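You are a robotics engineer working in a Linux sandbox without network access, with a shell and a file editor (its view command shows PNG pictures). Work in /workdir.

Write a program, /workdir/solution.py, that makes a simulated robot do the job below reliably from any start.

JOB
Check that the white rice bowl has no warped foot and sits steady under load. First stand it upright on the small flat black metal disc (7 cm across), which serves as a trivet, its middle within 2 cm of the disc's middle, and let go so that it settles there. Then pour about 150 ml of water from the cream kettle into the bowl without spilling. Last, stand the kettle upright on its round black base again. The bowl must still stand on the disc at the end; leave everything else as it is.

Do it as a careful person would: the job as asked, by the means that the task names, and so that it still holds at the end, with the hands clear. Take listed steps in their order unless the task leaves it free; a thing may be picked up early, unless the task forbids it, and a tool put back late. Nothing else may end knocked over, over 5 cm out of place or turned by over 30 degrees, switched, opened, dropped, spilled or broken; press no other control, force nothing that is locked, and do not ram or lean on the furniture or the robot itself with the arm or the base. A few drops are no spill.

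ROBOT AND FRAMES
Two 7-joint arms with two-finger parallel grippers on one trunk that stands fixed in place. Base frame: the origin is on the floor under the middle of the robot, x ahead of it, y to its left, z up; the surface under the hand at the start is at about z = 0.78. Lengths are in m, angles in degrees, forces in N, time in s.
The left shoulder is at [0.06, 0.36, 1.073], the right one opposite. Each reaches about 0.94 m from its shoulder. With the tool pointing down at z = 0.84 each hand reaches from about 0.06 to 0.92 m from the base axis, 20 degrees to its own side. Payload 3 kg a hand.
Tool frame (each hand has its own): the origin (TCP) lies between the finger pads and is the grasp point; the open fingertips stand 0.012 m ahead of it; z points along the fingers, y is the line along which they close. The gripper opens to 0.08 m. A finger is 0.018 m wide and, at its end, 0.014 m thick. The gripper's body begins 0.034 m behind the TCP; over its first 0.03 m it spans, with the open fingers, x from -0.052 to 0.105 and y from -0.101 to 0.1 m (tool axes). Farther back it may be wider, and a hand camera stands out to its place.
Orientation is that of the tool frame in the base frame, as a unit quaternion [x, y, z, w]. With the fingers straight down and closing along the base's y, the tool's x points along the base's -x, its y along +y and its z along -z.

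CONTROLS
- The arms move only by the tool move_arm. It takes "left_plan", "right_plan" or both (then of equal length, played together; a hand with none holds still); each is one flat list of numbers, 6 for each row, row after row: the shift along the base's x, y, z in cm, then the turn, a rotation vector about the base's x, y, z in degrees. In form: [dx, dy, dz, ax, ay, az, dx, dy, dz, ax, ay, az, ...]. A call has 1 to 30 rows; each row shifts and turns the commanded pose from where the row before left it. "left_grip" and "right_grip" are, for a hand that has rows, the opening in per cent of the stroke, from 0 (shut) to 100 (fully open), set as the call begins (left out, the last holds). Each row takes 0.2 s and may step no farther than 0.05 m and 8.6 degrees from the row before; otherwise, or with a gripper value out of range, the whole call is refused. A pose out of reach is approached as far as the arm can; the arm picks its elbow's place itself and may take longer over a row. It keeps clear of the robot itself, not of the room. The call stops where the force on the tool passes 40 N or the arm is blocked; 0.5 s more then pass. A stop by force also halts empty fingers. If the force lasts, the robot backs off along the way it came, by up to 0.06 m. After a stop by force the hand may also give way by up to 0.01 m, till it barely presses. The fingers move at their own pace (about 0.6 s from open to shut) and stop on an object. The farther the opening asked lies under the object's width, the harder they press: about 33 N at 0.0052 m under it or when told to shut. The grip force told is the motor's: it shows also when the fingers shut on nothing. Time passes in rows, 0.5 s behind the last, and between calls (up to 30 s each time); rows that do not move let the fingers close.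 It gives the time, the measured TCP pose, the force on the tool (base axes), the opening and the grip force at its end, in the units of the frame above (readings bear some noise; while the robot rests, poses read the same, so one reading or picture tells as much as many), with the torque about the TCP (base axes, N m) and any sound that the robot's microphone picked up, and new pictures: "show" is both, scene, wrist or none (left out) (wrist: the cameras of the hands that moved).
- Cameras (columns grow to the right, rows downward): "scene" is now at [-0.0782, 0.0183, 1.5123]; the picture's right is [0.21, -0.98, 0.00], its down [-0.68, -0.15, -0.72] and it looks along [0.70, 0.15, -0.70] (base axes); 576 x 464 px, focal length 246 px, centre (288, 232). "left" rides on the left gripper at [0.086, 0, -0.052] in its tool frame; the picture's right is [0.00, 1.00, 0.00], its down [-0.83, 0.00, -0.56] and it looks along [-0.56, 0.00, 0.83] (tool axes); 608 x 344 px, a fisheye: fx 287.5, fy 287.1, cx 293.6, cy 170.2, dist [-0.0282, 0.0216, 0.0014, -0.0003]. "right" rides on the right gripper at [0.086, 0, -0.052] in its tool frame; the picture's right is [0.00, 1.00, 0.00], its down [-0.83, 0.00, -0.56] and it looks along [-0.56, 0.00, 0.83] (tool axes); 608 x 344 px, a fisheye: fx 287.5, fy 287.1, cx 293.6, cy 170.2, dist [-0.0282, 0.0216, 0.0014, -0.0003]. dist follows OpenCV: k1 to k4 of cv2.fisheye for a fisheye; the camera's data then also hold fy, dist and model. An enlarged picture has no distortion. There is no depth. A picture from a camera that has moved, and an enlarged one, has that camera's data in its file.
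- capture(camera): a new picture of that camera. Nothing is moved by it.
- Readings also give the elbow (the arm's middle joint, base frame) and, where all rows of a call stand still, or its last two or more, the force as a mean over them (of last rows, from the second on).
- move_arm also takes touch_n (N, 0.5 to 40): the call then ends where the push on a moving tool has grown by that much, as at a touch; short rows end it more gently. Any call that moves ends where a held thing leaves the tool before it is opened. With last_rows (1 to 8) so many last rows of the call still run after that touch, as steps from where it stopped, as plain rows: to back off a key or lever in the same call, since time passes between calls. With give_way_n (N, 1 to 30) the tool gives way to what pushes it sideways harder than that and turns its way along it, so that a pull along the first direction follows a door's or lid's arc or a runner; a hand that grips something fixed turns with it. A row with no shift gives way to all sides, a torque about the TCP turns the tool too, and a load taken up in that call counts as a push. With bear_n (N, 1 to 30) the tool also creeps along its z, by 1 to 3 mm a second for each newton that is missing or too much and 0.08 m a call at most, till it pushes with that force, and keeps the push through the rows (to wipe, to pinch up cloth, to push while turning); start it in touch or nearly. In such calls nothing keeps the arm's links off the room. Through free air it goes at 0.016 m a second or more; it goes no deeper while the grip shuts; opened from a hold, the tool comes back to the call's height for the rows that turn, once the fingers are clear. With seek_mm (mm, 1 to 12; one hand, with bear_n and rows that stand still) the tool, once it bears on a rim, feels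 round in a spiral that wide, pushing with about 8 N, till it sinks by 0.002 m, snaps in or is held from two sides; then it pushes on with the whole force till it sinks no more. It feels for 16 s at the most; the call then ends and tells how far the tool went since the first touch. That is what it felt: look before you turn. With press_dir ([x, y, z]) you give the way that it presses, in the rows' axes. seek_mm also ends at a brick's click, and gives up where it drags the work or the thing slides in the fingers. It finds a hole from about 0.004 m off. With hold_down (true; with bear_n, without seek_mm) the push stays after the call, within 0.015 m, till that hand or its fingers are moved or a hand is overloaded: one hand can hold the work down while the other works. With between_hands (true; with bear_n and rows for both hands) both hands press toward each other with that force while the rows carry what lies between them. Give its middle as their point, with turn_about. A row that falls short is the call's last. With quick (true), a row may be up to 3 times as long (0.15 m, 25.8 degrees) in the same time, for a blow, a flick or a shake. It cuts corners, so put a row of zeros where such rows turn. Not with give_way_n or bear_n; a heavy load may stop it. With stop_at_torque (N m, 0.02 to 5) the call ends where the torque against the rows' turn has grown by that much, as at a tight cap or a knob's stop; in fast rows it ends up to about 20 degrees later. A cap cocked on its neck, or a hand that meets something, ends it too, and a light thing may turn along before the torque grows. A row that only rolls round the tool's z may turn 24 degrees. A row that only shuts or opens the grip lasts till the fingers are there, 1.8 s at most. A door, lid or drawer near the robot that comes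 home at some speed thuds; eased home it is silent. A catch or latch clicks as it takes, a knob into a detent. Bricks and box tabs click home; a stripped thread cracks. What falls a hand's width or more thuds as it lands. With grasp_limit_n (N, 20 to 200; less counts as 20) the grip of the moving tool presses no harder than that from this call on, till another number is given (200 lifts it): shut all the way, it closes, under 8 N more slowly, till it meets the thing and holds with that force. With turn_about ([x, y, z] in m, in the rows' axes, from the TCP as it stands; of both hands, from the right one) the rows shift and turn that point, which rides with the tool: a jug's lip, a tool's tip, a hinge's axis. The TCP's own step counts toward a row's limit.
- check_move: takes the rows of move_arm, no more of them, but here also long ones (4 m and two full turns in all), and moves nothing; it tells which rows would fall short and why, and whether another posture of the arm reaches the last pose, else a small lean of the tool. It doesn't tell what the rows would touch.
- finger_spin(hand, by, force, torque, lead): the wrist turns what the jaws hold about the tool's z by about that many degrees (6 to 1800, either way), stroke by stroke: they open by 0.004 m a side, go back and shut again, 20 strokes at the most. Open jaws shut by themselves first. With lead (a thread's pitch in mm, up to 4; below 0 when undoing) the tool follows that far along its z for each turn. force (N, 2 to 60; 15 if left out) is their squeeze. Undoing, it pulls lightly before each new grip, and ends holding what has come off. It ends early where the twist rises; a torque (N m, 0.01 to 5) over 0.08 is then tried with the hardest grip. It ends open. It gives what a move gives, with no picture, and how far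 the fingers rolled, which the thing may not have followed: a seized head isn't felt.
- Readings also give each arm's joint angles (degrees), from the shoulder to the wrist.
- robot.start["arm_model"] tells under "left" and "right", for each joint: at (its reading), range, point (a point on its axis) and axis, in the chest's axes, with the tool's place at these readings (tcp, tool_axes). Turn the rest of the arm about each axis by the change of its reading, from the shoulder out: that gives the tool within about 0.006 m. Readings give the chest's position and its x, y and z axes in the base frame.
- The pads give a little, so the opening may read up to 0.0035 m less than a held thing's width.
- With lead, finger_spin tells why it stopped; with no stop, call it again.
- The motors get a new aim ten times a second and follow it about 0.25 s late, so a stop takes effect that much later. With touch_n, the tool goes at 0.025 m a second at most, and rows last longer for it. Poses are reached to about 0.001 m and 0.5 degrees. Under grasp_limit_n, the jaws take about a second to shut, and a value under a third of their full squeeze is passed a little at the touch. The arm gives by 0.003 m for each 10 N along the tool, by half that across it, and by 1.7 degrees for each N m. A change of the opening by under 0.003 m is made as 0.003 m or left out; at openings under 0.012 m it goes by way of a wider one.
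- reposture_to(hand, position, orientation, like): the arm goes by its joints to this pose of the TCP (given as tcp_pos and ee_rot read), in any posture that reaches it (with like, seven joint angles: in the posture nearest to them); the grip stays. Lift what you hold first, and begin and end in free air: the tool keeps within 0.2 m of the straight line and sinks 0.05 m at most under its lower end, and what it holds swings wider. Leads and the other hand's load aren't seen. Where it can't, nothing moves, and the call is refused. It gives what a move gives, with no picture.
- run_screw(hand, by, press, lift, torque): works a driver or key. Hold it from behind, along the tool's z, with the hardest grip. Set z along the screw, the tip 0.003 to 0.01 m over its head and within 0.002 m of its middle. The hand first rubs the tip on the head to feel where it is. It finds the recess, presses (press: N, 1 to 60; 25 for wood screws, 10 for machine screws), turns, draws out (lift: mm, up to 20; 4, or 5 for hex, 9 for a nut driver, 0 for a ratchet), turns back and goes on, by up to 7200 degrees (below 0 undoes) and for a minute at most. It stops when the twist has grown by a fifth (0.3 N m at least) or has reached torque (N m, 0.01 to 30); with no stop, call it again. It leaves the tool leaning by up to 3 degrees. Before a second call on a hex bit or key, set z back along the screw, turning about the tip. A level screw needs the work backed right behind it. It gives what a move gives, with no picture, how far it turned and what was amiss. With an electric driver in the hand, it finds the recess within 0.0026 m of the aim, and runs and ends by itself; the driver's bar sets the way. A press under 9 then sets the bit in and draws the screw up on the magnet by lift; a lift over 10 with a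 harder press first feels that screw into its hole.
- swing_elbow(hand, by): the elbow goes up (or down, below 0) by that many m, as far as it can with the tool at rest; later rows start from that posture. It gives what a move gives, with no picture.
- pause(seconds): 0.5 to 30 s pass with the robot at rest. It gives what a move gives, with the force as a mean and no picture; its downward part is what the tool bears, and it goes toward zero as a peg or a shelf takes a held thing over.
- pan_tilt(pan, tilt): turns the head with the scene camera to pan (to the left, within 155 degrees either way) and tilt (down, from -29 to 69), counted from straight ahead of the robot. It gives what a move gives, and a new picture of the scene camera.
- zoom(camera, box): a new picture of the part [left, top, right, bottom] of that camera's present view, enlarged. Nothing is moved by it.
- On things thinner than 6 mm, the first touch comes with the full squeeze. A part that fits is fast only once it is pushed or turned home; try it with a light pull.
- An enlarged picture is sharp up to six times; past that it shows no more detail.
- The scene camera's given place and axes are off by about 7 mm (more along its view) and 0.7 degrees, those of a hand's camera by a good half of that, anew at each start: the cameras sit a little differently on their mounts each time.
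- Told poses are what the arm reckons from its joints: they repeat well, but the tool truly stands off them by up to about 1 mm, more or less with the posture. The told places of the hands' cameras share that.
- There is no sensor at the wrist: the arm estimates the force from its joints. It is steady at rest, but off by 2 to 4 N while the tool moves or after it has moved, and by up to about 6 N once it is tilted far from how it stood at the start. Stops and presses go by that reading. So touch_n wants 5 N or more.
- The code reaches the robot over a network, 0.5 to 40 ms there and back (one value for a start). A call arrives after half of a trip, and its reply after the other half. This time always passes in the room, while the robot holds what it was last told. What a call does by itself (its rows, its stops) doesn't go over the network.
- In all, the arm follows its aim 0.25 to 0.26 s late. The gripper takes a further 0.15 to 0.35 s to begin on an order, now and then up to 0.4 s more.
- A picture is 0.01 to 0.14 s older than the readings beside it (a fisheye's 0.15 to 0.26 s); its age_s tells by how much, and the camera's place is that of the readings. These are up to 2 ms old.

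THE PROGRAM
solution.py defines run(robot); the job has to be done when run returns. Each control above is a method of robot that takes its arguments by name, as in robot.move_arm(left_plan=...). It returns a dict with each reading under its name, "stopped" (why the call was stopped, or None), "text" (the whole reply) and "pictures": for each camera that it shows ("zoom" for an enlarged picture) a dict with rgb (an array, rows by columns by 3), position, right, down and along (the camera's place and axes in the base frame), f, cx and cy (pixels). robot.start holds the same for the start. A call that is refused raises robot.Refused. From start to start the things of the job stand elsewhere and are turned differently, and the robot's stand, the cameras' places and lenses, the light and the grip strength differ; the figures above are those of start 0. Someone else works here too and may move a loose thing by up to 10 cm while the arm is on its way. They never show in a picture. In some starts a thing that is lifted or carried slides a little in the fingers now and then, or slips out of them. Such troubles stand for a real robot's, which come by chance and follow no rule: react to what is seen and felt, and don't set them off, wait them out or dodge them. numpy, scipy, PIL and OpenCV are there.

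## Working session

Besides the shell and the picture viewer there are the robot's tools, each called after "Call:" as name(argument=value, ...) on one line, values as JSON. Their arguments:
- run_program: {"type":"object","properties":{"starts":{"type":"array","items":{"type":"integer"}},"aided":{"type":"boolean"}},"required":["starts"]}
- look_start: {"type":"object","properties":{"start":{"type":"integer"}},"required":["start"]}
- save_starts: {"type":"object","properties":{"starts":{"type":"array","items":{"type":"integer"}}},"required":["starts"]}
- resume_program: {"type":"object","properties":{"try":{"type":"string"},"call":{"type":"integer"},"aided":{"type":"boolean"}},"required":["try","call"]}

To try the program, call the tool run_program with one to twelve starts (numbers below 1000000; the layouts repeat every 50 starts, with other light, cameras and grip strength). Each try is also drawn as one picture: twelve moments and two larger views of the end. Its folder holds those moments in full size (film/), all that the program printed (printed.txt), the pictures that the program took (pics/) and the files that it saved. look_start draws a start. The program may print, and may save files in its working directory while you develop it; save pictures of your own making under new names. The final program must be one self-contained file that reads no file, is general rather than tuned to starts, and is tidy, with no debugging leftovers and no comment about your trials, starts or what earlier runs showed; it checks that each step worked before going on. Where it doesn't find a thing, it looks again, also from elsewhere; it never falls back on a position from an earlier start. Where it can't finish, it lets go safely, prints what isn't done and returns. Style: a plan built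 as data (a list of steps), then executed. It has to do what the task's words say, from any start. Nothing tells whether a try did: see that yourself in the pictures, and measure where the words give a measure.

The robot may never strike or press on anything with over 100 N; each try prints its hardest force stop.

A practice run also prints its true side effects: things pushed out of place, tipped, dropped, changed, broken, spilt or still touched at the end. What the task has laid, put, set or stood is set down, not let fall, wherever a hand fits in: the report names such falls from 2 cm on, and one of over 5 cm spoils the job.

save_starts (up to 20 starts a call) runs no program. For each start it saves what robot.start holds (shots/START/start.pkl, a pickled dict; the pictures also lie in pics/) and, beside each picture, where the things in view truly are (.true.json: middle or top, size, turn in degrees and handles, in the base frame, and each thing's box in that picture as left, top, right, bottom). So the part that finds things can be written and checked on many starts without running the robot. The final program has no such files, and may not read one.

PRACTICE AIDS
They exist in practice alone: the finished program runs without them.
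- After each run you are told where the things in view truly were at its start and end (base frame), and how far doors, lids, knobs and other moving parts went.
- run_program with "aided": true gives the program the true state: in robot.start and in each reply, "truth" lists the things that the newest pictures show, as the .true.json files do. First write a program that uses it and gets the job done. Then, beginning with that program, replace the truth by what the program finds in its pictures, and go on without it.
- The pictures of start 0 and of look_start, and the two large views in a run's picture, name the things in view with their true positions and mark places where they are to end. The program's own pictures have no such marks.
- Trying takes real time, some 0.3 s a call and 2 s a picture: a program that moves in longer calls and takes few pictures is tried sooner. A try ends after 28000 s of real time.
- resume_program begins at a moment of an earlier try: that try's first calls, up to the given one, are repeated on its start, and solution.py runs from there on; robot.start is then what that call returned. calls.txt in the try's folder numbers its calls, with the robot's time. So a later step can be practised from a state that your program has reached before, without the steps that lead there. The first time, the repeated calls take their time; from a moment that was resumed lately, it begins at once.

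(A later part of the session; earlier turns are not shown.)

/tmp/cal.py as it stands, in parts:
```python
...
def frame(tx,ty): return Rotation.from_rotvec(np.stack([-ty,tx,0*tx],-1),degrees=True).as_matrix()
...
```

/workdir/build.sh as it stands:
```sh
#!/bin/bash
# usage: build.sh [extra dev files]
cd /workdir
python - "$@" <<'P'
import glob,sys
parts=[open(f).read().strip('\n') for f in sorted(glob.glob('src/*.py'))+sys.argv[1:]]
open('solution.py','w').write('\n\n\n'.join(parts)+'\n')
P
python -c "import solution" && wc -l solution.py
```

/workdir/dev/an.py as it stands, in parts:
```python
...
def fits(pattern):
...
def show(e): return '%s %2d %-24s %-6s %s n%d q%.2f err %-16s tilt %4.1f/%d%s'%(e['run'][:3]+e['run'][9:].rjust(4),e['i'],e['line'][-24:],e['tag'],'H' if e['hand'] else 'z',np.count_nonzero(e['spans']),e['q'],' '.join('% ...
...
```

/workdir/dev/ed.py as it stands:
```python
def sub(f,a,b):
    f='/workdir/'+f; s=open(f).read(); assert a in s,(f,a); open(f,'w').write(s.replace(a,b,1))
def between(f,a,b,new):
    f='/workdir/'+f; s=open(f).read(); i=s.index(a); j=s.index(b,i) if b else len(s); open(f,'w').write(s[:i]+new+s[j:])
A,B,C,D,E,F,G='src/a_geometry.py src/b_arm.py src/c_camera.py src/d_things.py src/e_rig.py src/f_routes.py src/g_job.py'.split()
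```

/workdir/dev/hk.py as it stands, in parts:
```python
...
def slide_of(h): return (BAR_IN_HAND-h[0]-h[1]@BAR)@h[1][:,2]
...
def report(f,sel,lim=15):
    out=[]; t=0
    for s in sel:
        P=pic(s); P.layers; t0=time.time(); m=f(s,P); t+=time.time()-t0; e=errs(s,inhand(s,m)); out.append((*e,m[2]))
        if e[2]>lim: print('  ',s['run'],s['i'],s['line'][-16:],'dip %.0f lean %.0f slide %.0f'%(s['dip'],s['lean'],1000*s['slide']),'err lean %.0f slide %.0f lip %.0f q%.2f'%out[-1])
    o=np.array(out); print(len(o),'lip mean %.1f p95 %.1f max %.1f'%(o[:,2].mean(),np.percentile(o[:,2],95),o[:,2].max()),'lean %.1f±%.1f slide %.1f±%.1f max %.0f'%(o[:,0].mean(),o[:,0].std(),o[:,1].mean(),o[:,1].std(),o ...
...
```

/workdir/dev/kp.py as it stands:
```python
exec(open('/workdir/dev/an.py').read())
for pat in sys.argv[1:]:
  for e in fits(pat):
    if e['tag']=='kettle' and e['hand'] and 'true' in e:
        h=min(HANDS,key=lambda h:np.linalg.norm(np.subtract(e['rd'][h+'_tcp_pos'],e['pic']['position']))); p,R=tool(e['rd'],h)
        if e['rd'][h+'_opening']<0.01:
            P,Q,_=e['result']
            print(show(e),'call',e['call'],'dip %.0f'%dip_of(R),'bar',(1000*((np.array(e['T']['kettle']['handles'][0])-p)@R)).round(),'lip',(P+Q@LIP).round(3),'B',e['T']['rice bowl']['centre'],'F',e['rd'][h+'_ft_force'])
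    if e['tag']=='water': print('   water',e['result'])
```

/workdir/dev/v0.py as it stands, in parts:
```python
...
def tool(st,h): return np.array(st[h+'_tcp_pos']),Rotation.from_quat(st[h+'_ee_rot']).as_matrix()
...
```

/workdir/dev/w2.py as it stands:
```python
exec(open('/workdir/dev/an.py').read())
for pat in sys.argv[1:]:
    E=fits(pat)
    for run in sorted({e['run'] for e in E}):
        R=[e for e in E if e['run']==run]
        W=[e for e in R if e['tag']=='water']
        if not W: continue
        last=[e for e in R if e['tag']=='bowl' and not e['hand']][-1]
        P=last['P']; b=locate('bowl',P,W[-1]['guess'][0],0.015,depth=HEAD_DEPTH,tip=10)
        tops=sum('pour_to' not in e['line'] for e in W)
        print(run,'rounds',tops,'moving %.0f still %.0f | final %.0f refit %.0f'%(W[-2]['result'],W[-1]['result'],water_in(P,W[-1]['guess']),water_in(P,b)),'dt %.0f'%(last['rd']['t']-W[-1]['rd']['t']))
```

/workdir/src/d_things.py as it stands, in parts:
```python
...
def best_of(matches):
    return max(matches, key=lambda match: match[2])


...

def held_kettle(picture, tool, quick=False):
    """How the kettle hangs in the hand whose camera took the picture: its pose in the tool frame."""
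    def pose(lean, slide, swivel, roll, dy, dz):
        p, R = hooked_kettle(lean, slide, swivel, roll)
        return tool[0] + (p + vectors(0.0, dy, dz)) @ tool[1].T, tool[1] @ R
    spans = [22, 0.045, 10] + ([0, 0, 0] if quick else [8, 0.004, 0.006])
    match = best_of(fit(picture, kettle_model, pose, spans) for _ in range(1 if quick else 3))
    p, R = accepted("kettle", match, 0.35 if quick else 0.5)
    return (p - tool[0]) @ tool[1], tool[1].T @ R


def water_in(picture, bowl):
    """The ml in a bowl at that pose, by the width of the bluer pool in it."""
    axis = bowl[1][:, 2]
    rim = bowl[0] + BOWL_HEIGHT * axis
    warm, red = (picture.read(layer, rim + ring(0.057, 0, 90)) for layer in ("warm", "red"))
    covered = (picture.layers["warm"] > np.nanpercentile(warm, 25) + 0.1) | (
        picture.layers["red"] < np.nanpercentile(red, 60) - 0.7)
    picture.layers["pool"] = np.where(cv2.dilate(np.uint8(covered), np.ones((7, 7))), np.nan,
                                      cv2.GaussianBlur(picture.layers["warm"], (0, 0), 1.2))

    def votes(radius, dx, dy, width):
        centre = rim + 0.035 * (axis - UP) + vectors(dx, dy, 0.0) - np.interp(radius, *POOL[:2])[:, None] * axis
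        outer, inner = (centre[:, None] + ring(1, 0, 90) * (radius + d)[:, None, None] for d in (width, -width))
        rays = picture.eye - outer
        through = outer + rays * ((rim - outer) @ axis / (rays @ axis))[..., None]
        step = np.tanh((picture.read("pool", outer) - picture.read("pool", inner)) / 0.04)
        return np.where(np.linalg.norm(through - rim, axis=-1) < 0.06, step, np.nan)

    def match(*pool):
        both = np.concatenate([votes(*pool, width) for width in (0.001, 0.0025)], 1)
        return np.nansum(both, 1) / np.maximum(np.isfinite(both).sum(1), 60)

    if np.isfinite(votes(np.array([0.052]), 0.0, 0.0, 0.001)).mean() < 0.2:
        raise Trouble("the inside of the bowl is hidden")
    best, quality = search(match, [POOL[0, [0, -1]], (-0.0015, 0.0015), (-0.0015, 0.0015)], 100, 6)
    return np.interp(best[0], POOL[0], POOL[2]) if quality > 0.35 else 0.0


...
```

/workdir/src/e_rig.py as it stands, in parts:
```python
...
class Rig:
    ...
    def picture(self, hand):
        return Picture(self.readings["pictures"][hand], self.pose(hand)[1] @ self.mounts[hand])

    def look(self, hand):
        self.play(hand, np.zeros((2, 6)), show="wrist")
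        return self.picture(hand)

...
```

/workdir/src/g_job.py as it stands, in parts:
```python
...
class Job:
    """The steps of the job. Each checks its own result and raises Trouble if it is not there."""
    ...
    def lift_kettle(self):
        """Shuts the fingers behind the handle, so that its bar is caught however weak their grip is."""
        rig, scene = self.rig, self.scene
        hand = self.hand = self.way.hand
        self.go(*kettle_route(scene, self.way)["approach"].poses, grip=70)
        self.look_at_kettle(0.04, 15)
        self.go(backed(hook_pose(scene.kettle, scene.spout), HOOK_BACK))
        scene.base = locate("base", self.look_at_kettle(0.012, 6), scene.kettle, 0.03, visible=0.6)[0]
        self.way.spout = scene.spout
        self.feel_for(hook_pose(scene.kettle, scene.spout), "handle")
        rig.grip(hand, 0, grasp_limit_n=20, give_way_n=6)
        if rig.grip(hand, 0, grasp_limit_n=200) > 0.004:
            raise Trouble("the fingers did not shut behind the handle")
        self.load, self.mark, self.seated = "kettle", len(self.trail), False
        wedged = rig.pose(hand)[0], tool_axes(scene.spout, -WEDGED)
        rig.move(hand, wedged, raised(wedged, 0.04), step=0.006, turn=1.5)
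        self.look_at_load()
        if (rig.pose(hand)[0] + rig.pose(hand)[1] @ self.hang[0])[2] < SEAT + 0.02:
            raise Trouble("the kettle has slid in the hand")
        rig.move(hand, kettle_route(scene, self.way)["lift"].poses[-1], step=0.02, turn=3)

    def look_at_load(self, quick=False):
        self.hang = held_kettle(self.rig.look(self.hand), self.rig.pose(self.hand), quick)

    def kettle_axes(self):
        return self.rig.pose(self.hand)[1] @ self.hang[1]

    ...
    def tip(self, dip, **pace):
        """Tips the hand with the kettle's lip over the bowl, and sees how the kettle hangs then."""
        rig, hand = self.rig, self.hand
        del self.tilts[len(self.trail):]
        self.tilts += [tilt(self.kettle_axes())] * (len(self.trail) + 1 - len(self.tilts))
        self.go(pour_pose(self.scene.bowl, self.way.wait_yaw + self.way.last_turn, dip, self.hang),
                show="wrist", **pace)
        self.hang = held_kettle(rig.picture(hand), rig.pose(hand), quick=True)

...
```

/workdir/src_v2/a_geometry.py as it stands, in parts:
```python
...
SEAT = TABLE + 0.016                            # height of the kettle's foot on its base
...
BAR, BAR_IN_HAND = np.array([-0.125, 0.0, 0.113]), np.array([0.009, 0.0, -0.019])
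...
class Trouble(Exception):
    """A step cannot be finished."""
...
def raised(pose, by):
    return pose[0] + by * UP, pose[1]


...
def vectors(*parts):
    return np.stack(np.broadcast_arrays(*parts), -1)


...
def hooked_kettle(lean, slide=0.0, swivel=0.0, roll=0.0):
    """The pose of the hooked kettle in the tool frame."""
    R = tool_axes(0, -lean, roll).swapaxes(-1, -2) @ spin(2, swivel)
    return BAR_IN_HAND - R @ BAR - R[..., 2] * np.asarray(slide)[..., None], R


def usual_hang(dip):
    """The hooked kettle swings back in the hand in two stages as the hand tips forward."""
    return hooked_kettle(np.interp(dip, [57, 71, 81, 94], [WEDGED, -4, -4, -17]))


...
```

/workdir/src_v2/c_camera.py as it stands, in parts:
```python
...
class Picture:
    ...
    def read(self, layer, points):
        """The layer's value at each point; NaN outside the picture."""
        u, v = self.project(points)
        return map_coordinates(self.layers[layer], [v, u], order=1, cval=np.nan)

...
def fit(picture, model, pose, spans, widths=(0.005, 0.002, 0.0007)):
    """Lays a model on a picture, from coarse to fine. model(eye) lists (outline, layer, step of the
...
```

```bash
cd /workdir; export OMP_NUM_THREADS=1; python - <<'E'
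exec(open('/workdir/dev/ed.py').read())
between(D,"def held_kettle(","def water_in(",'''def held_kettle(picture, tool, quick=False):
    """How the kettle hangs in the hand whose camera took the picture: its pose in the tool frame."""
    def match_near(lean, slide):
        def pose(more_lean, more_slide, swivel, roll, dy, dz):
            p, R = hooked_kettle(lean + more_lean, slide + more_slide, swivel, roll)
            return tool[0] + (p + vectors(0.0, dy, dz)) @ tool[1].T, tool[1] @ R
        return fit(picture, kettle_model, pose, [17, 0.026, 10] + ([0, 0, 0] if quick else [8, 0.004, 0.006]))
    guesses = [(-3, 0.018)] if quick else [(-3, 0.018), (3, 0.012), (-15, 0.045)]
    p, R = accepted("kettle", best_of(match_near(*guess) for guess in guesses), 0.5)
    return (p - tool[0]) @ tool[1], tool[1].T @ R


''')
sub(A,'''def usual_hang(''','''def slide_of(hang):
    """How far the hooked kettle has slid down along its handle."""
    return (BAR_IN_HAND - hang[0] - hang[1] @ BAR) @ hang[1][:, 2]


def usual_hang(''')
sub(G,'''        self.look_at_load()
        if (rig.pose(hand)[0] + rig.pose(hand)[1] @ self.hang[0])[2] < SEAT + 0.02:
            raise Trouble("the kettle has slid in the hand")
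''','''        self.look_at_load()
''')
between(G,"    def look_at_load(","    def kettle_axes(",'''    def look_at_load(self, picture=None, quick=False):
        """Notes how the kettle hangs. If it has slid far it would swing freely, and must be taken anew."""
        self.hang = held_kettle(picture or self.rig.look(self.hand), self.rig.pose(self.hand), quick)
        if slide_of(self.hang) > 0.024:
            raise Trouble("the kettle has slid in the hand")

''')
sub(G,"self.hang = held_kettle(rig.picture(hand), rig.pose(hand), quick=True)","self.look_at_load(rig.picture(hand), quick=True)")
E
cat > /tmp/t.py <<'E'
exec(open('/workdir/dev/hk.py').read())
_acc=accepted; last=[]
def accepted(n,m,v): last.append(m); return m[:2]
SL=[]
def f(q):
    def g(s,P):
        h=held_kettle(P,s['tool'],q); SL.append(1000*slide_of(h)); return last[-1]
    return g
if sys.argv[1]=='q':
    report(f(True),[s for s in N if s['quick']],20); print('max slide',sorted(SL)[-4:])
else:
    report(f(False),[s for s in N if not s['quick']][::2],18); print('max slide',sorted(SL)[-4:]); report(f(False),[s for s in X if not s['quick'] or s['slide']>0.045],18)
E
(python /tmp/t.py q > /tmp/a.txt & python /tmp/t.py f > /tmp/b.txt; wait); cat /tmp/a.txt /tmp/b.txt
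```

```text
   035 117 76 pour/pour_to/tip dip 70 lean -5 slide 5 err lean 9 slide -5 lip 33 q0.51
   035 124 62 pour/pour_to/tip dip 67 lean -1 slide 4 err lean 8 slide -4 lip 26 q0.44
   046 121 105 pour/pour_to/tip dip 90 lean -16 slide 4 err lean 7 slide -6 lip 24 q0.26
   046 121 109 pour/pour_to/tip dip 91 lean -16 slide 4 err lean 7 slide -7 lip 22 q0.25
920 lip mean 5.3 p95 11.2 max 32.8 lean 1.2±1.4 slide -3.3±2.6 max 5 q min/med 0.23 0.47 0.30s
max slide [np.float64(6.7564826131913165), np.float64(7.3954374811520225), np.float64(7.499288792528189), np.float64(7.603016482897477)]
89 lip mean 4.9 p95 11.1 max 17.4 lean 0.3±0.9 slide -2.3±1.6 max 2 q min/med 0.40 0.60 2.54s
max slide [np.float64(5.125368462423617), np.float64(5.240788830846447), np.float64(5.313575223766292), np.float64(8.388968457303768)]
   048 170 86 pour/pour_to/tip dip 84 lean -38 slide 62 err lean 8 slide -26 lip 19 q0.33
   048 170 88 tle/look_at_load dip 2 lean -28 slide 59 err lean 8 slide -54 lip 37 q0.41
17 lip mean 9.8 p95 22.3 max 37.0 lean 2.1±3.2 slide -8.8±15.6 max 4 q min/med 0.33 0.56 2.59s
```

```bash
cd /workdir; sed -i 's/slide_of(self.hang) > 0.024/slide_of(self.hang) > 0.02/' src/g_job.py; cat > dev/x11.py <<'E'
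# fault injection: the kettle hangs 30 mm lower in the fingers at the first try, and 15 mm at the second
_feel=Job.feel_for; OFF=[0.03,0.015]
def feel_for(self,pose,name):
    return _feel(self,raised(pose,OFF.pop(0)) if name=='handle' and OFF else pose,name)
Job.feel_for=feel_for
E
./build.sh dev/x11.py dev/shim.py; python dev/unused.py; awk 'length>120' src/*.py
```

```text
1376 solution.py
unused {'__init__', '_'}
undefined set()
always {'job'}
```

Call:
run_program(starts=[170,181], aided=true)

```text
start 170: the program ran to its end; ended at 352 s after 180 calls; force stops 0; side effects: none; picture: runs/049_start170/film.png
truly, at the start (base frame, m): rice bowl middle [0.718, 0.13, 0.812], turned 170.0 degrees; burner cap middle [0.464, 0.32, 0.788], turned -61.0 degrees; kettle middle [0.827, -0.173, 0.894], turned -90.0 degrees; kettle lid middle [0.828, -0.145, 0.995], turned to -0.0 degrees (shut 0.0, open 82.0); microwave power dial middle [0.59, 0.547, 0.974], turned to 180.0 degrees (shut 0.0, open 180.0); kettle switch middle [0.73, -0.197, 0.818], turned to -0.0 degrees (shut 0.0, open 14.0); sponge middle [0.53, -0.3, 0.795]; microwave timer dial middle [0.59, 0.547, 0.877], turned to -0.0 degrees (shut 0.0, open 300.0); mug middle [0.75, 0.342, 0.828], turned -80.0 degrees; urn lid middle [0.691, -0.56, 1.187], turned -90.0 degrees; urn tap lever middle [0.535, -0.56, 0.953], turned to 0.0 degrees (shut 0.0, open 60.0); kettle base middle [0.827, -0.142, 0.791], turned -90.0 degrees
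truly, at the end (base frame, m): rice bowl middle [0.462, 0.317, 0.828], turned -154.0 degrees; burner cap middle [0.464, 0.32, 0.788], turned -61.0 degrees; kettle middle [0.798, -0.141, 0.894], turned 177.0 degrees; urn lid middle [0.691, -0.56, 1.187], turned -90.0 degrees; urn tap lever middle [0.535, -0.56, 0.953], turned to 0.0 degrees (shut 0.0, open 60.0); microwave power dial middle [0.59, 0.547, 0.974], turned to 180.0 degrees (shut 0.0, open 180.0)
truly, parts that move: kettle lid turns from 0 (shut) to 82 (open) degrees: -0 at the start, -0 to 2.4 on the way, -0 at the end; microwave power dial turns from 0 (shut) to 180 (open) degrees: 180 at the start, 180 to 180 on the way, 180 at the end; kettle switch turns from 0 (shut) to 14 (open) degrees: -0 at the start, -0 to -0 on the way, 0 at the end; microwave timer dial turns from 0 (shut) to 300 (open) degrees: -0 at the start, -0 to -0 on the way, -0 at the end; urn tap lever turns from 0 (shut) to 60 (open) degrees: 0 at the start, 0 to 0 on the way, 0 at the end; urn heat dial turns from 180 (shut) to 0 (open) degrees: 180 at the start, 180 to 180 on the way, 180 at the end
Could not lift the kettle: the kettle has slid in the hand.
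seat touch [-12.0]; seat touch [-7.1]; Done: the bowl stands on the disc with about 146 ml, the kettle on its base.
end t 351.4 calls 180

start 181: the program ran to its end; ended at 463 s after 238 calls; force stops 0; side effects: none; picture: runs/049_start181/film.png
truly, at the start (base frame, m): rice bowl middle [0.666, 0.1, 0.812], turned 76.0 degrees; burner cap middle [0.43, 0.343, 0.788], turned -26.0 degrees; kettle middle [0.79, -0.146, 0.894], turned -90.0 degrees; microwave power dial middle [0.59, 0.497, 0.974], turned to 180.0 degrees (shut 0.0, open 180.0); kettle lid middle [0.791, -0.118, 0.995], turned to -0.0 degrees (shut 0.0, open 82.0); microwave timer dial middle [0.59, 0.497, 0.877], turned to -0.0 degrees (shut 0.0, open 300.0); mug middle [0.713, 0.369, 0.828], turned -80.0 degrees; kettle switch middle [0.693, -0.17, 0.818], turned to -0.0 degrees (shut 0.0, open 14.0); sponge middle [0.53, -0.35, 0.795]; mug middle [0.846, 0.244, 0.828], turned -103.0 degrees; mug middle [0.849, 0.368, 0.828], turned -92.0 degrees; mug middle [0.851, 0.118, 0.828], turned -86.0 degrees
truly, at the end (base frame, m): rice bowl middle [0.434, 0.343, 0.828], turned 30.0 degrees; burner cap middle [0.43, 0.343, 0.788], turned -26.0 degrees; kettle middle [0.761, -0.126, 0.894], turned -163.0 degrees; urn lid middle [0.691, -0.61, 1.187], turned -90.0 degrees; urn tap lever middle [0.535, -0.61, 0.953], turned to 0.0 degrees (shut 0.0, open 60.0); microwave power dial middle [0.59, 0.497, 0.974], turned to 180.0 degrees (shut 0.0, open 180.0)
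truly, parts that move: microwave power dial turns from 0 (shut) to 180 (open) degrees: 180 at the start, 180 to 180 on the way, 180 at the end; kettle lid turns from 0 (shut) to 82 (open) degrees: -0 at the start, -0 to 1.6 on the way, -0 at the end; microwave timer dial turns from 0 (shut) to 300 (open) degrees: -0 at the start, -0 to -0 on the way, -0 at the end; kettle switch turns from 0 (shut) to 14 (open) degrees: -0 at the start, -0 to -0 on the way, 0 at the end; urn tap lever turns from 0 (shut) to 60 (open) degrees: 0 at the start, 0 to 0 on the way, 0 at the end; lunch box lid turns from 0 (shut) to 105 (open) degrees: -0 at the start, -0 to -0 on the way, -0 at the end; tea table left drawer slides from 0 (shut) to 320 (open) mm: -0 at the start, -0 to -0 on the way, -0 at the end; microwave door turns from 0 (shut) to 100 (open) degrees: 0 at the start, 0 to 0 on the way, 0 at the end
Could not lift the kettle: the kettle has slid in the hand.
seat touch [-5.4]; Could not pour 150 ml into the bowl: the kettle has slid in the hand.
seat touch [-5.5]; seat touch [-4.5]; Done: the bowl stands on the disc with about 152 ml, the kettle on its base.
end t 462.2 calls 238
```

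```bash
cd /workdir; export OMP_NUM_THREADS=1; python dev/s2.py 049; python dev/w2.py 049; python dev/kp.py 049_start181 | cut -c1-170 | awk 'NR%1==0' | tail -62; python - <<'E'
exec(open('/workdir/dev/an.py').read())
for e in fits('049_start170'):
    if e['tag'] in('base','kettle') and ('return' in e['line'] or 'lift' in e['line'] or 'let_go' in e['line'] or 'lower' in e['line']): print(show(e), e['T']['kettle base']['centre'], e['true'].round(3))
E
```

```text
049_start170 bowl 4mm/5° kettle 3mm/0° z0.894 onset d96/79 0,70,98,120 d96 => 146 | b:l k:l-5 t:r-38 k:l-5 k:l-4 k:l-4 kq0.45
    049 170 73 lift_kettle/look_at_load kettle H n6 q0.45 err    2   -3  -13   tilt  5.9/2 yaw 1.0
    049 170 76 arry_kettle/look_at_load kettle H n6 q0.45 err   -3   -5  -13   tilt 21.4/28 yaw 1.6
    049 170 121 ower_kettle/look_at_load kettle H n6 q0.43 err   -0   -2  -13   tilt  2.9/9 yaw 0.8
    049 170 124 ower_kettle/look_at_load kettle H n6 q0.44 err    2   -3  -12   tilt  7.0/1 yaw 1.5
049_start181 bowl 4mm/3° kettle 3mm/0° z0.894 onset d89/80 132,132,132,137 d93 => 152 | b:l k:l16 t:r-38 k:l16 k:l17 k:l17 k:l17 k:l17 kq0.33
    049 181 71 lift_kettle/look_at_load kettle H n6 q0.43 err    2   -2  -12   tilt  6.2/1 yaw 1.5
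    049 181 74 arry_kettle/look_at_load kettle H n6 q0.39 err   -2   -8  -13   tilt 21.6/29 yaw 3.1
    049 181 112 lift_kettle/look_at_load kettle H n6 q0.38 err    1   -3  -19   tilt  8.9/2 yaw 2.1
    049 181 115 arry_kettle/look_at_load kettle H n6 q0.34 err   -1  -12  -16   tilt 19.4/28 yaw 3.2
    049 181 171 ower_kettle/look_at_load kettle H n6 q0.47 err   -6   -0  -15   tilt  1.1/8 yaw 2.4
    049 181 174 ower_kettle/look_at_load kettle H n6 q0.46 err    2   -1  -13   tilt  6.2/1 yaw 1.0
049_start170 rounds 1 moving 120 still 146 | final 147 refit 145 dt 43
049_start181 rounds 1 moving 137 still 152 | final 152 refit 153 dt 41
049 181 111 lift_kettle/look_at_load kettle H n6 q0.61 err   -0   -0    3   tilt  2.0/2 yaw 0.1 call 152 dip -8 bar [  9.  -1. -18.] lip [ 0.87  -0.091  1.015] B [0.434, 
049 181 112 lift_kettle/look_at_load kettle H n6 q0.38 err    1   -3  -19   tilt  8.9/2 yaw 2.1 call 152 dip -8 bar [  9.  -1. -18.] lip [ 0.854 -0.089  1.028] B [0.434, 
049 181 113 arry_kettle/look_at_load kettle H n6 q0.53 err   -1    1    2   tilt 29.4/28 yaw -0.7 call 155 dip 19 bar [  9.  -0. -19.] lip [0.598 0.384 1.149] B [0.434, 0
049 181 114 arry_kettle/look_at_load kettle H n6 q0.49 err   -2   -2   -1   tilt 28.2/28 yaw -1.0 call 155 dip 19 bar [  9.  -0. -19.] lip [0.599 0.382 1.151] B [0.434, 0
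049 181 115 arry_kettle/look_at_load kettle H n6 q0.34 err   -1  -12  -16   tilt 19.4/28 yaw 3.2 call 155 dip 19 bar [  9.  -0. -19.] lip [0.587 0.374 1.169] B [0.434, 0.
049 181 116 _kettle/tip/look_at_load kettle H n3 q0.38 err    0   -1   -0   tilt 43.9/44 yaw 0.6 call 156 dip 35 bar [  9.   0. -18.] lip [0.44  0.319 0.982] B [0.434, 0.
049 181 117 _kettle/tip/look_at_load kettle H n3 q0.38 err    0   -0   -0   tilt 54.9/54 yaw -0.1 call 157 dip 46 bar [  9.  -0. -19.] lip [0.441 0.321 0.941] B [0.434, 0
049 181 119 pour_to/tip/look_at_load kettle H n3 q0.38 err    0   -0   -0   tilt 57.4/57 yaw 0.2 call 159 dip 48 bar [  9.  -0. -19.] lip [0.439 0.321 0.935] B [0.434, 0.
   water 0.0
049 181 121 pour_to/tip/look_at_load kettle H n3 q0.37 err   -0    1    1   tilt 60.4/60 yaw 0.8 call 161 dip 51 bar [  9.  -0. -19.] lip [0.44  0.322 0.931] B [0.434, 0.
   water 0.0
049 181 123 pour_to/tip/look_at_load kettle H n3 q0.38 err    0   -1    0   tilt 62.8/63 yaw 1.2 call 163 dip 54 bar [  9.   0. -18.] lip [0.441 0.321 0.925] B [0.434, 0.
   water 0.0
049 181 125 pour_to/tip/look_at_load kettle H n3 q0.38 err    1    0    0   tilt 65.5/65 yaw 1.1 call 165 dip 57 bar [  8.  -1. -19.] lip [0.439 0.321 0.92 ] B [0.434, 0.
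   water 0.0
049 181 127 pour_to/tip/look_at_load kettle H n3 q0.37 err    0    1    0   tilt 69.3/68 yaw 0.4 call 167 dip 60 bar [  9.  -0. -19.] lip [0.442 0.319 0.913] B [0.434, 0.
   water 0.0
049 181 129 pour_to/tip/look_at_load kettle H n3 q0.33 err   -1    2    1   tilt 71.2/68 yaw -1.7 call 169 dip 63 bar [  8.   0. -19.] lip [0.442 0.325 0.911] B [0.434, 0
   water 0.0
049 181 131 pour_to/tip/look_at_load kettle H n3 q0.59 err   -1    2    2   tilt 68.4/68 yaw 0.8 call 171 dip 66 bar [  7.   0. -19.] lip [0.427 0.333 0.92 ] B [0.434, 0.
   water 0.0
049 181 133 pour_to/tip/look_at_load kettle H n3 q0.54 err    0    0    1   tilt 68.8/68 yaw 2.2 call 173 dip 69 bar [  6.  -0. -18.] lip [0.439 0.324 0.915] B [0.434, 0.
   water 0.0
049 181 135 pour_to/tip/look_at_load kettle H n3 q0.45 err    1   -3   -0   tilt 69.7/70 yaw -0.3 call 175 dip 72 bar [  6.   1. -18.] lip [0.441 0.324 0.912] B [0.434, 0
   water 0.0
049 181 137 pour_to/tip/look_at_load kettle H n3 q0.52 err   -0   -0    1   tilt 71.6/71 yaw 0.3 call 177 dip 75 bar [  5.   0. -18.] lip [0.438 0.325 0.912] B [0.434, 0.
   water 0.0
049 181 139 pour_to/tip/look_at_load kettle H n3 q0.57 err   -1    2    0   tilt 73.6/73 yaw 1.2 call 179 dip 78 bar [  5.  -0. -19.] lip [0.439 0.324 0.907] B [0.434, 0.
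   water 0.0
049 181 141 pour_to/tip/look_at_load kettle H n3 q0.56 err   -1    2   -0   tilt 76.9/76 yaw 1.2 call 181 dip 81 bar [  4.   0. -20.] lip [0.442 0.319 0.902] B [0.434, 0.
   water 0.0
049 181 143 pour_to/tip/look_at_load kettle H n3 q0.54 err   -2    4   -0   tilt 77.0/75 yaw 1.1 call 183 dip 83 bar [  4.   0. -20.] lip [0.437 0.33  0.906] B [0.434, 0.
   water 0.0
049 181 145 pour_to/tip/look_at_load kettle H n3 q0.54 err   -1    2   -1   tilt 78.6/77 yaw 1.1 call 185 dip 87 bar [  4.   0. -20.] lip [0.439 0.325 0.902] B [0.434, 0.
   water 0.0
049 181 147 pour_to/tip/look_at_load kettle H n3 q0.56 err   -1    3   -1   tilt 81.4/80 yaw 0.4 call 187 dip 89 bar [  3.  -0. -20.] lip [0.44  0.321 0.9  ] B [0.434, 0.
   water 30.442425184915514
049 181 149 pour_to/tip/look_at_load kettle H n3 q0.55 err   -2    4   -2   tilt 83.5/82 yaw 2.7 call 189 dip 92 bar [  3.   0. -20.] lip [0.44  0.322 0.9  ] B [0.434, 0.
   water 63.600192420864836
   water 82.00147096340164
   water 92.56083336002683
   water 107.19937616268764
   water 111.56430443751913
   water 117.08513048947155
   water 121.91269764291089
   water 122.30011176830129
   water 125.3690392797796
   water 125.84483152029728
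   water 131.3034720274584
   water 131.65835039550973
   water 132.17817103247563
   water 131.86803605241101
049 181 164 pour_to/tip/look_at_load kettle H n3 q0.56 err   -1    4   -1   tilt 83.8/82 yaw 3.1 call 217 dip 93 bar [  3.  -0. -20.] lip [0.44  0.322 0.9  ] B [0.434, 0.
   water 137.42150092936788
049 181 166 pour/look_at_load        kettle H n3 q0.53 err   -2    3   -1   tilt 78.5/77 yaw 0.8 call 221 dip 87 bar [  4.   0. -20.] lip [0.439 0.326 0.903] B [0.434, 0.
   water 151.71159830741118
049 181 169 ower_kettle/look_at_load kettle H n6 q0.68 err   -2    0   -1   tilt  7.1/8 yaw 0.4 call 226 dip -1 bar [  2.  -0. -20.] lip [ 0.834 -0.099  1.048] B [0.434, 
049 181 170 ower_kettle/look_at_load kettle H n6 q0.67 err   -0    0   -0   tilt  7.5/8 yaw 0.7 call 226 dip -1 bar [  2.  -0. -20.] lip [ 0.835 -0.098  1.048] B [0.434, 
049 181 171 ower_kettle/look_at_load kettle H n6 q0.47 err   -6   -0  -15   tilt  1.1/8 yaw 2.4 call 226 dip -1 bar [  2.  -0. -20.] lip [ 0.823 -0.096  1.056] B [0.434, 
049 181 172 ower_kettle/look_at_load kettle H n6 q0.67 err   -0   -1   -0   tilt  0.4/1 yaw 0.6 call 228 dip -8 bar [  2.  -1. -20.] lip [ 0.865 -0.092  0.999] B [0.434, 
049 181 173 ower_kettle/look_at_load kettle H n6 q0.66 err   -0   -1   -0   tilt  0.4/1 yaw 0.6 call 228 dip -8 bar [  2.  -1. -20.] lip [ 0.865 -0.092  0.999] B [0.434, 
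049 181 174 ower_kettle/look_at_load kettle H n6 q0.46 err    2   -1  -13   tilt  6.2/1 yaw 1.0 call 228 dip -8 bar [  2.  -1. -20.] lip [ 0.858 -0.092  1.008] B [0.434, 
049 170 40 ft_kettle/look_at_kettle kettle H n3 q0.50 err   -0    0    0   tilt  0.0/0 yaw -0.7 [0.827, -0.142, 0.791] [ 0.83  -0.141  0.796]
049 170 41 ft_kettle/look_at_kettle kettle H n3 q0.67 err   -0   -0    0   tilt  0.0/0 yaw -0.1 [0.827, -0.142, 0.791] [ 0.83  -0.141  0.796]
049 170 42 lift_kettle              base   H n2 q0.49 err    0   -1    0   tilt  0.0/0 [0.827, -0.142, 0.791] [ 0.827 -0.142  0.791]
049 170 43 lift_kettle/look_at_load kettle H n6 q0.73 err   -1   -0   -2   tilt  5.5/5 yaw -0.4 [0.827, -0.142, 0.791] [ 0.833 -0.14   0.832]
049 170 44 lift_kettle/look_at_load kettle H n6 q0.73 err    0   -1   -1   tilt  5.0/5 yaw 0.3 [0.827, -0.142, 0.791] [ 0.833 -0.14   0.832]
049 170 45 lift_kettle/look_at_load kettle H n6 q0.64 err   -2   -0   -4   tilt  7.1/5 yaw -0.1 [0.827, -0.142, 0.791] [ 0.833 -0.14   0.832]
049 170 46 ower_kettle/look_at_load kettle H n6 q0.73 err   -1   -0   -2   tilt  5.4/5 yaw -0.3 [0.827, -0.142, 0.791] [ 0.833 -0.14   0.832]
049 170 47 ower_kettle/look_at_load kettle H n6 q0.73 err    0   -1   -1   tilt  5.0/5 yaw 0.3 [0.827, -0.142, 0.791] [ 0.833 -0.14   0.832]
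049 170 48 ower_kettle/look_at_load kettle H n6 q0.63 err   -2   -1   -4   tilt  7.1/5 yaw -0.0 [0.827, -0.142, 0.791] [ 0.833 -0.14   0.832]
049 170 49 ower_kettle/look_at_load kettle H n6 q0.72 err   -2    0   -3   tilt  0.7/0 yaw -0.3 [0.827, -0.142, 0.791] [ 0.829 -0.144  0.819]
049 170 50 ower_kettle/look_at_load kettle H n6 q0.72 err   -2    0   -3   tilt  0.7/0 yaw -0.3 [0.827, -0.142, 0.791] [ 0.829 -0.144  0.819]
049 170 51 ower_kettle/look_at_load kettle H n6 q0.65 err   -3   -0   -5   tilt  2.1/0 yaw 0.1 [0.827, -0.142, 0.791] [ 0.829 -0.144  0.819]
049 170 68 ft_kettle/look_at_kettle kettle H n3 q0.50 err   -1    1    0   tilt  0.0/0 yaw -0.9 [0.827, -0.142, 0.791] [ 0.828 -0.143  0.796]
049 170 69 ft_kettle/look_at_kettle kettle H n3 q0.68 err   -0    0    0   tilt  0.0/0 yaw -0.3 [0.827, -0.142, 0.791] [ 0.828 -0.143  0.796]
049 170 70 lift_kettle              base   H n2 q0.49 err    0   -1    0   tilt  0.0/0 [0.827, -0.142, 0.791] [ 0.827 -0.142  0.791]
049 170 71 lift_kettle/look_at_load kettle H n6 q0.75 err    2    0    3   tilt  3.7/2 yaw -0.4 [0.827, -0.142, 0.791] [ 0.829 -0.144  0.832]
049 170 72 lift_kettle/look_at_load kettle H n6 q0.77 err    1    0    4   tilt  4.0/2 yaw -0.3 [0.827, -0.142, 0.791] [ 0.829 -0.144  0.832]
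049 170 73 lift_kettle/look_at_load kettle H n6 q0.45 err    2   -3  -13   tilt  5.9/2 yaw 1.0 [0.827, -0.142, 0.791] [ 0.829 -0.144  0.832]
049 170 118 return_kettle            base   z n3 q0.57 err   -5   -2    0   tilt  0.0/0 [0.827, -0.142, 0.791] [ 0.827 -0.142  0.791]
049 170 119 ower_kettle/look_at_load kettle H n6 q0.71 err   -2    2   -2   tilt  9.1/9 yaw -1.0 [0.827, -0.142, 0.791] [ 0.788 -0.141  0.882]
049 170 120 ower_kettle/look_at_load kettle H n6 q0.71 err   -1    2   -2   tilt  9.1/9 yaw -1.0 [0.827, -0.142, 0.791] [ 0.788 -0.141  0.882]
049 170 121 ower_kettle/look_at_load kettle H n6 q0.43 err   -0   -2  -13   tilt  2.9/9 yaw 0.8 [0.827, -0.142, 0.791] [ 0.788 -0.141  0.882]
049 170 122 ower_kettle/look_at_load kettle H n6 q0.73 err   -1    1   -2   tilt  0.4/1 yaw -0.2 [0.827, -0.142, 0.791] [ 0.828 -0.144  0.818]
049 170 123 ower_kettle/look_at_load kettle H n6 q0.72 err   -1    1   -2   tilt  0.4/1 yaw -0.2 [0.827, -0.142, 0.791] [ 0.828 -0.144  0.818]
049 170 124 ower_kettle/look_at_load kettle H n6 q0.44 err    2   -3  -12   tilt  7.0/1 yaw 1.5 [0.827, -0.142, 0.791] [ 0.828 -0.144  0.818]
049 170 125 rn_kettle/look_at_kettle kettle H n3 q0.66 err   -1    0    0   tilt  0.0/0 yaw -0.3 [0.827, -0.142, 0.791] [ 0.83  -0.143  0.796]
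049 170 126 return_kettle            base   H n2 q0.49 err   -0   -1    0   tilt  0.0/0 [0.827, -0.142, 0.791] [ 0.827 -0.142  0.791]
```

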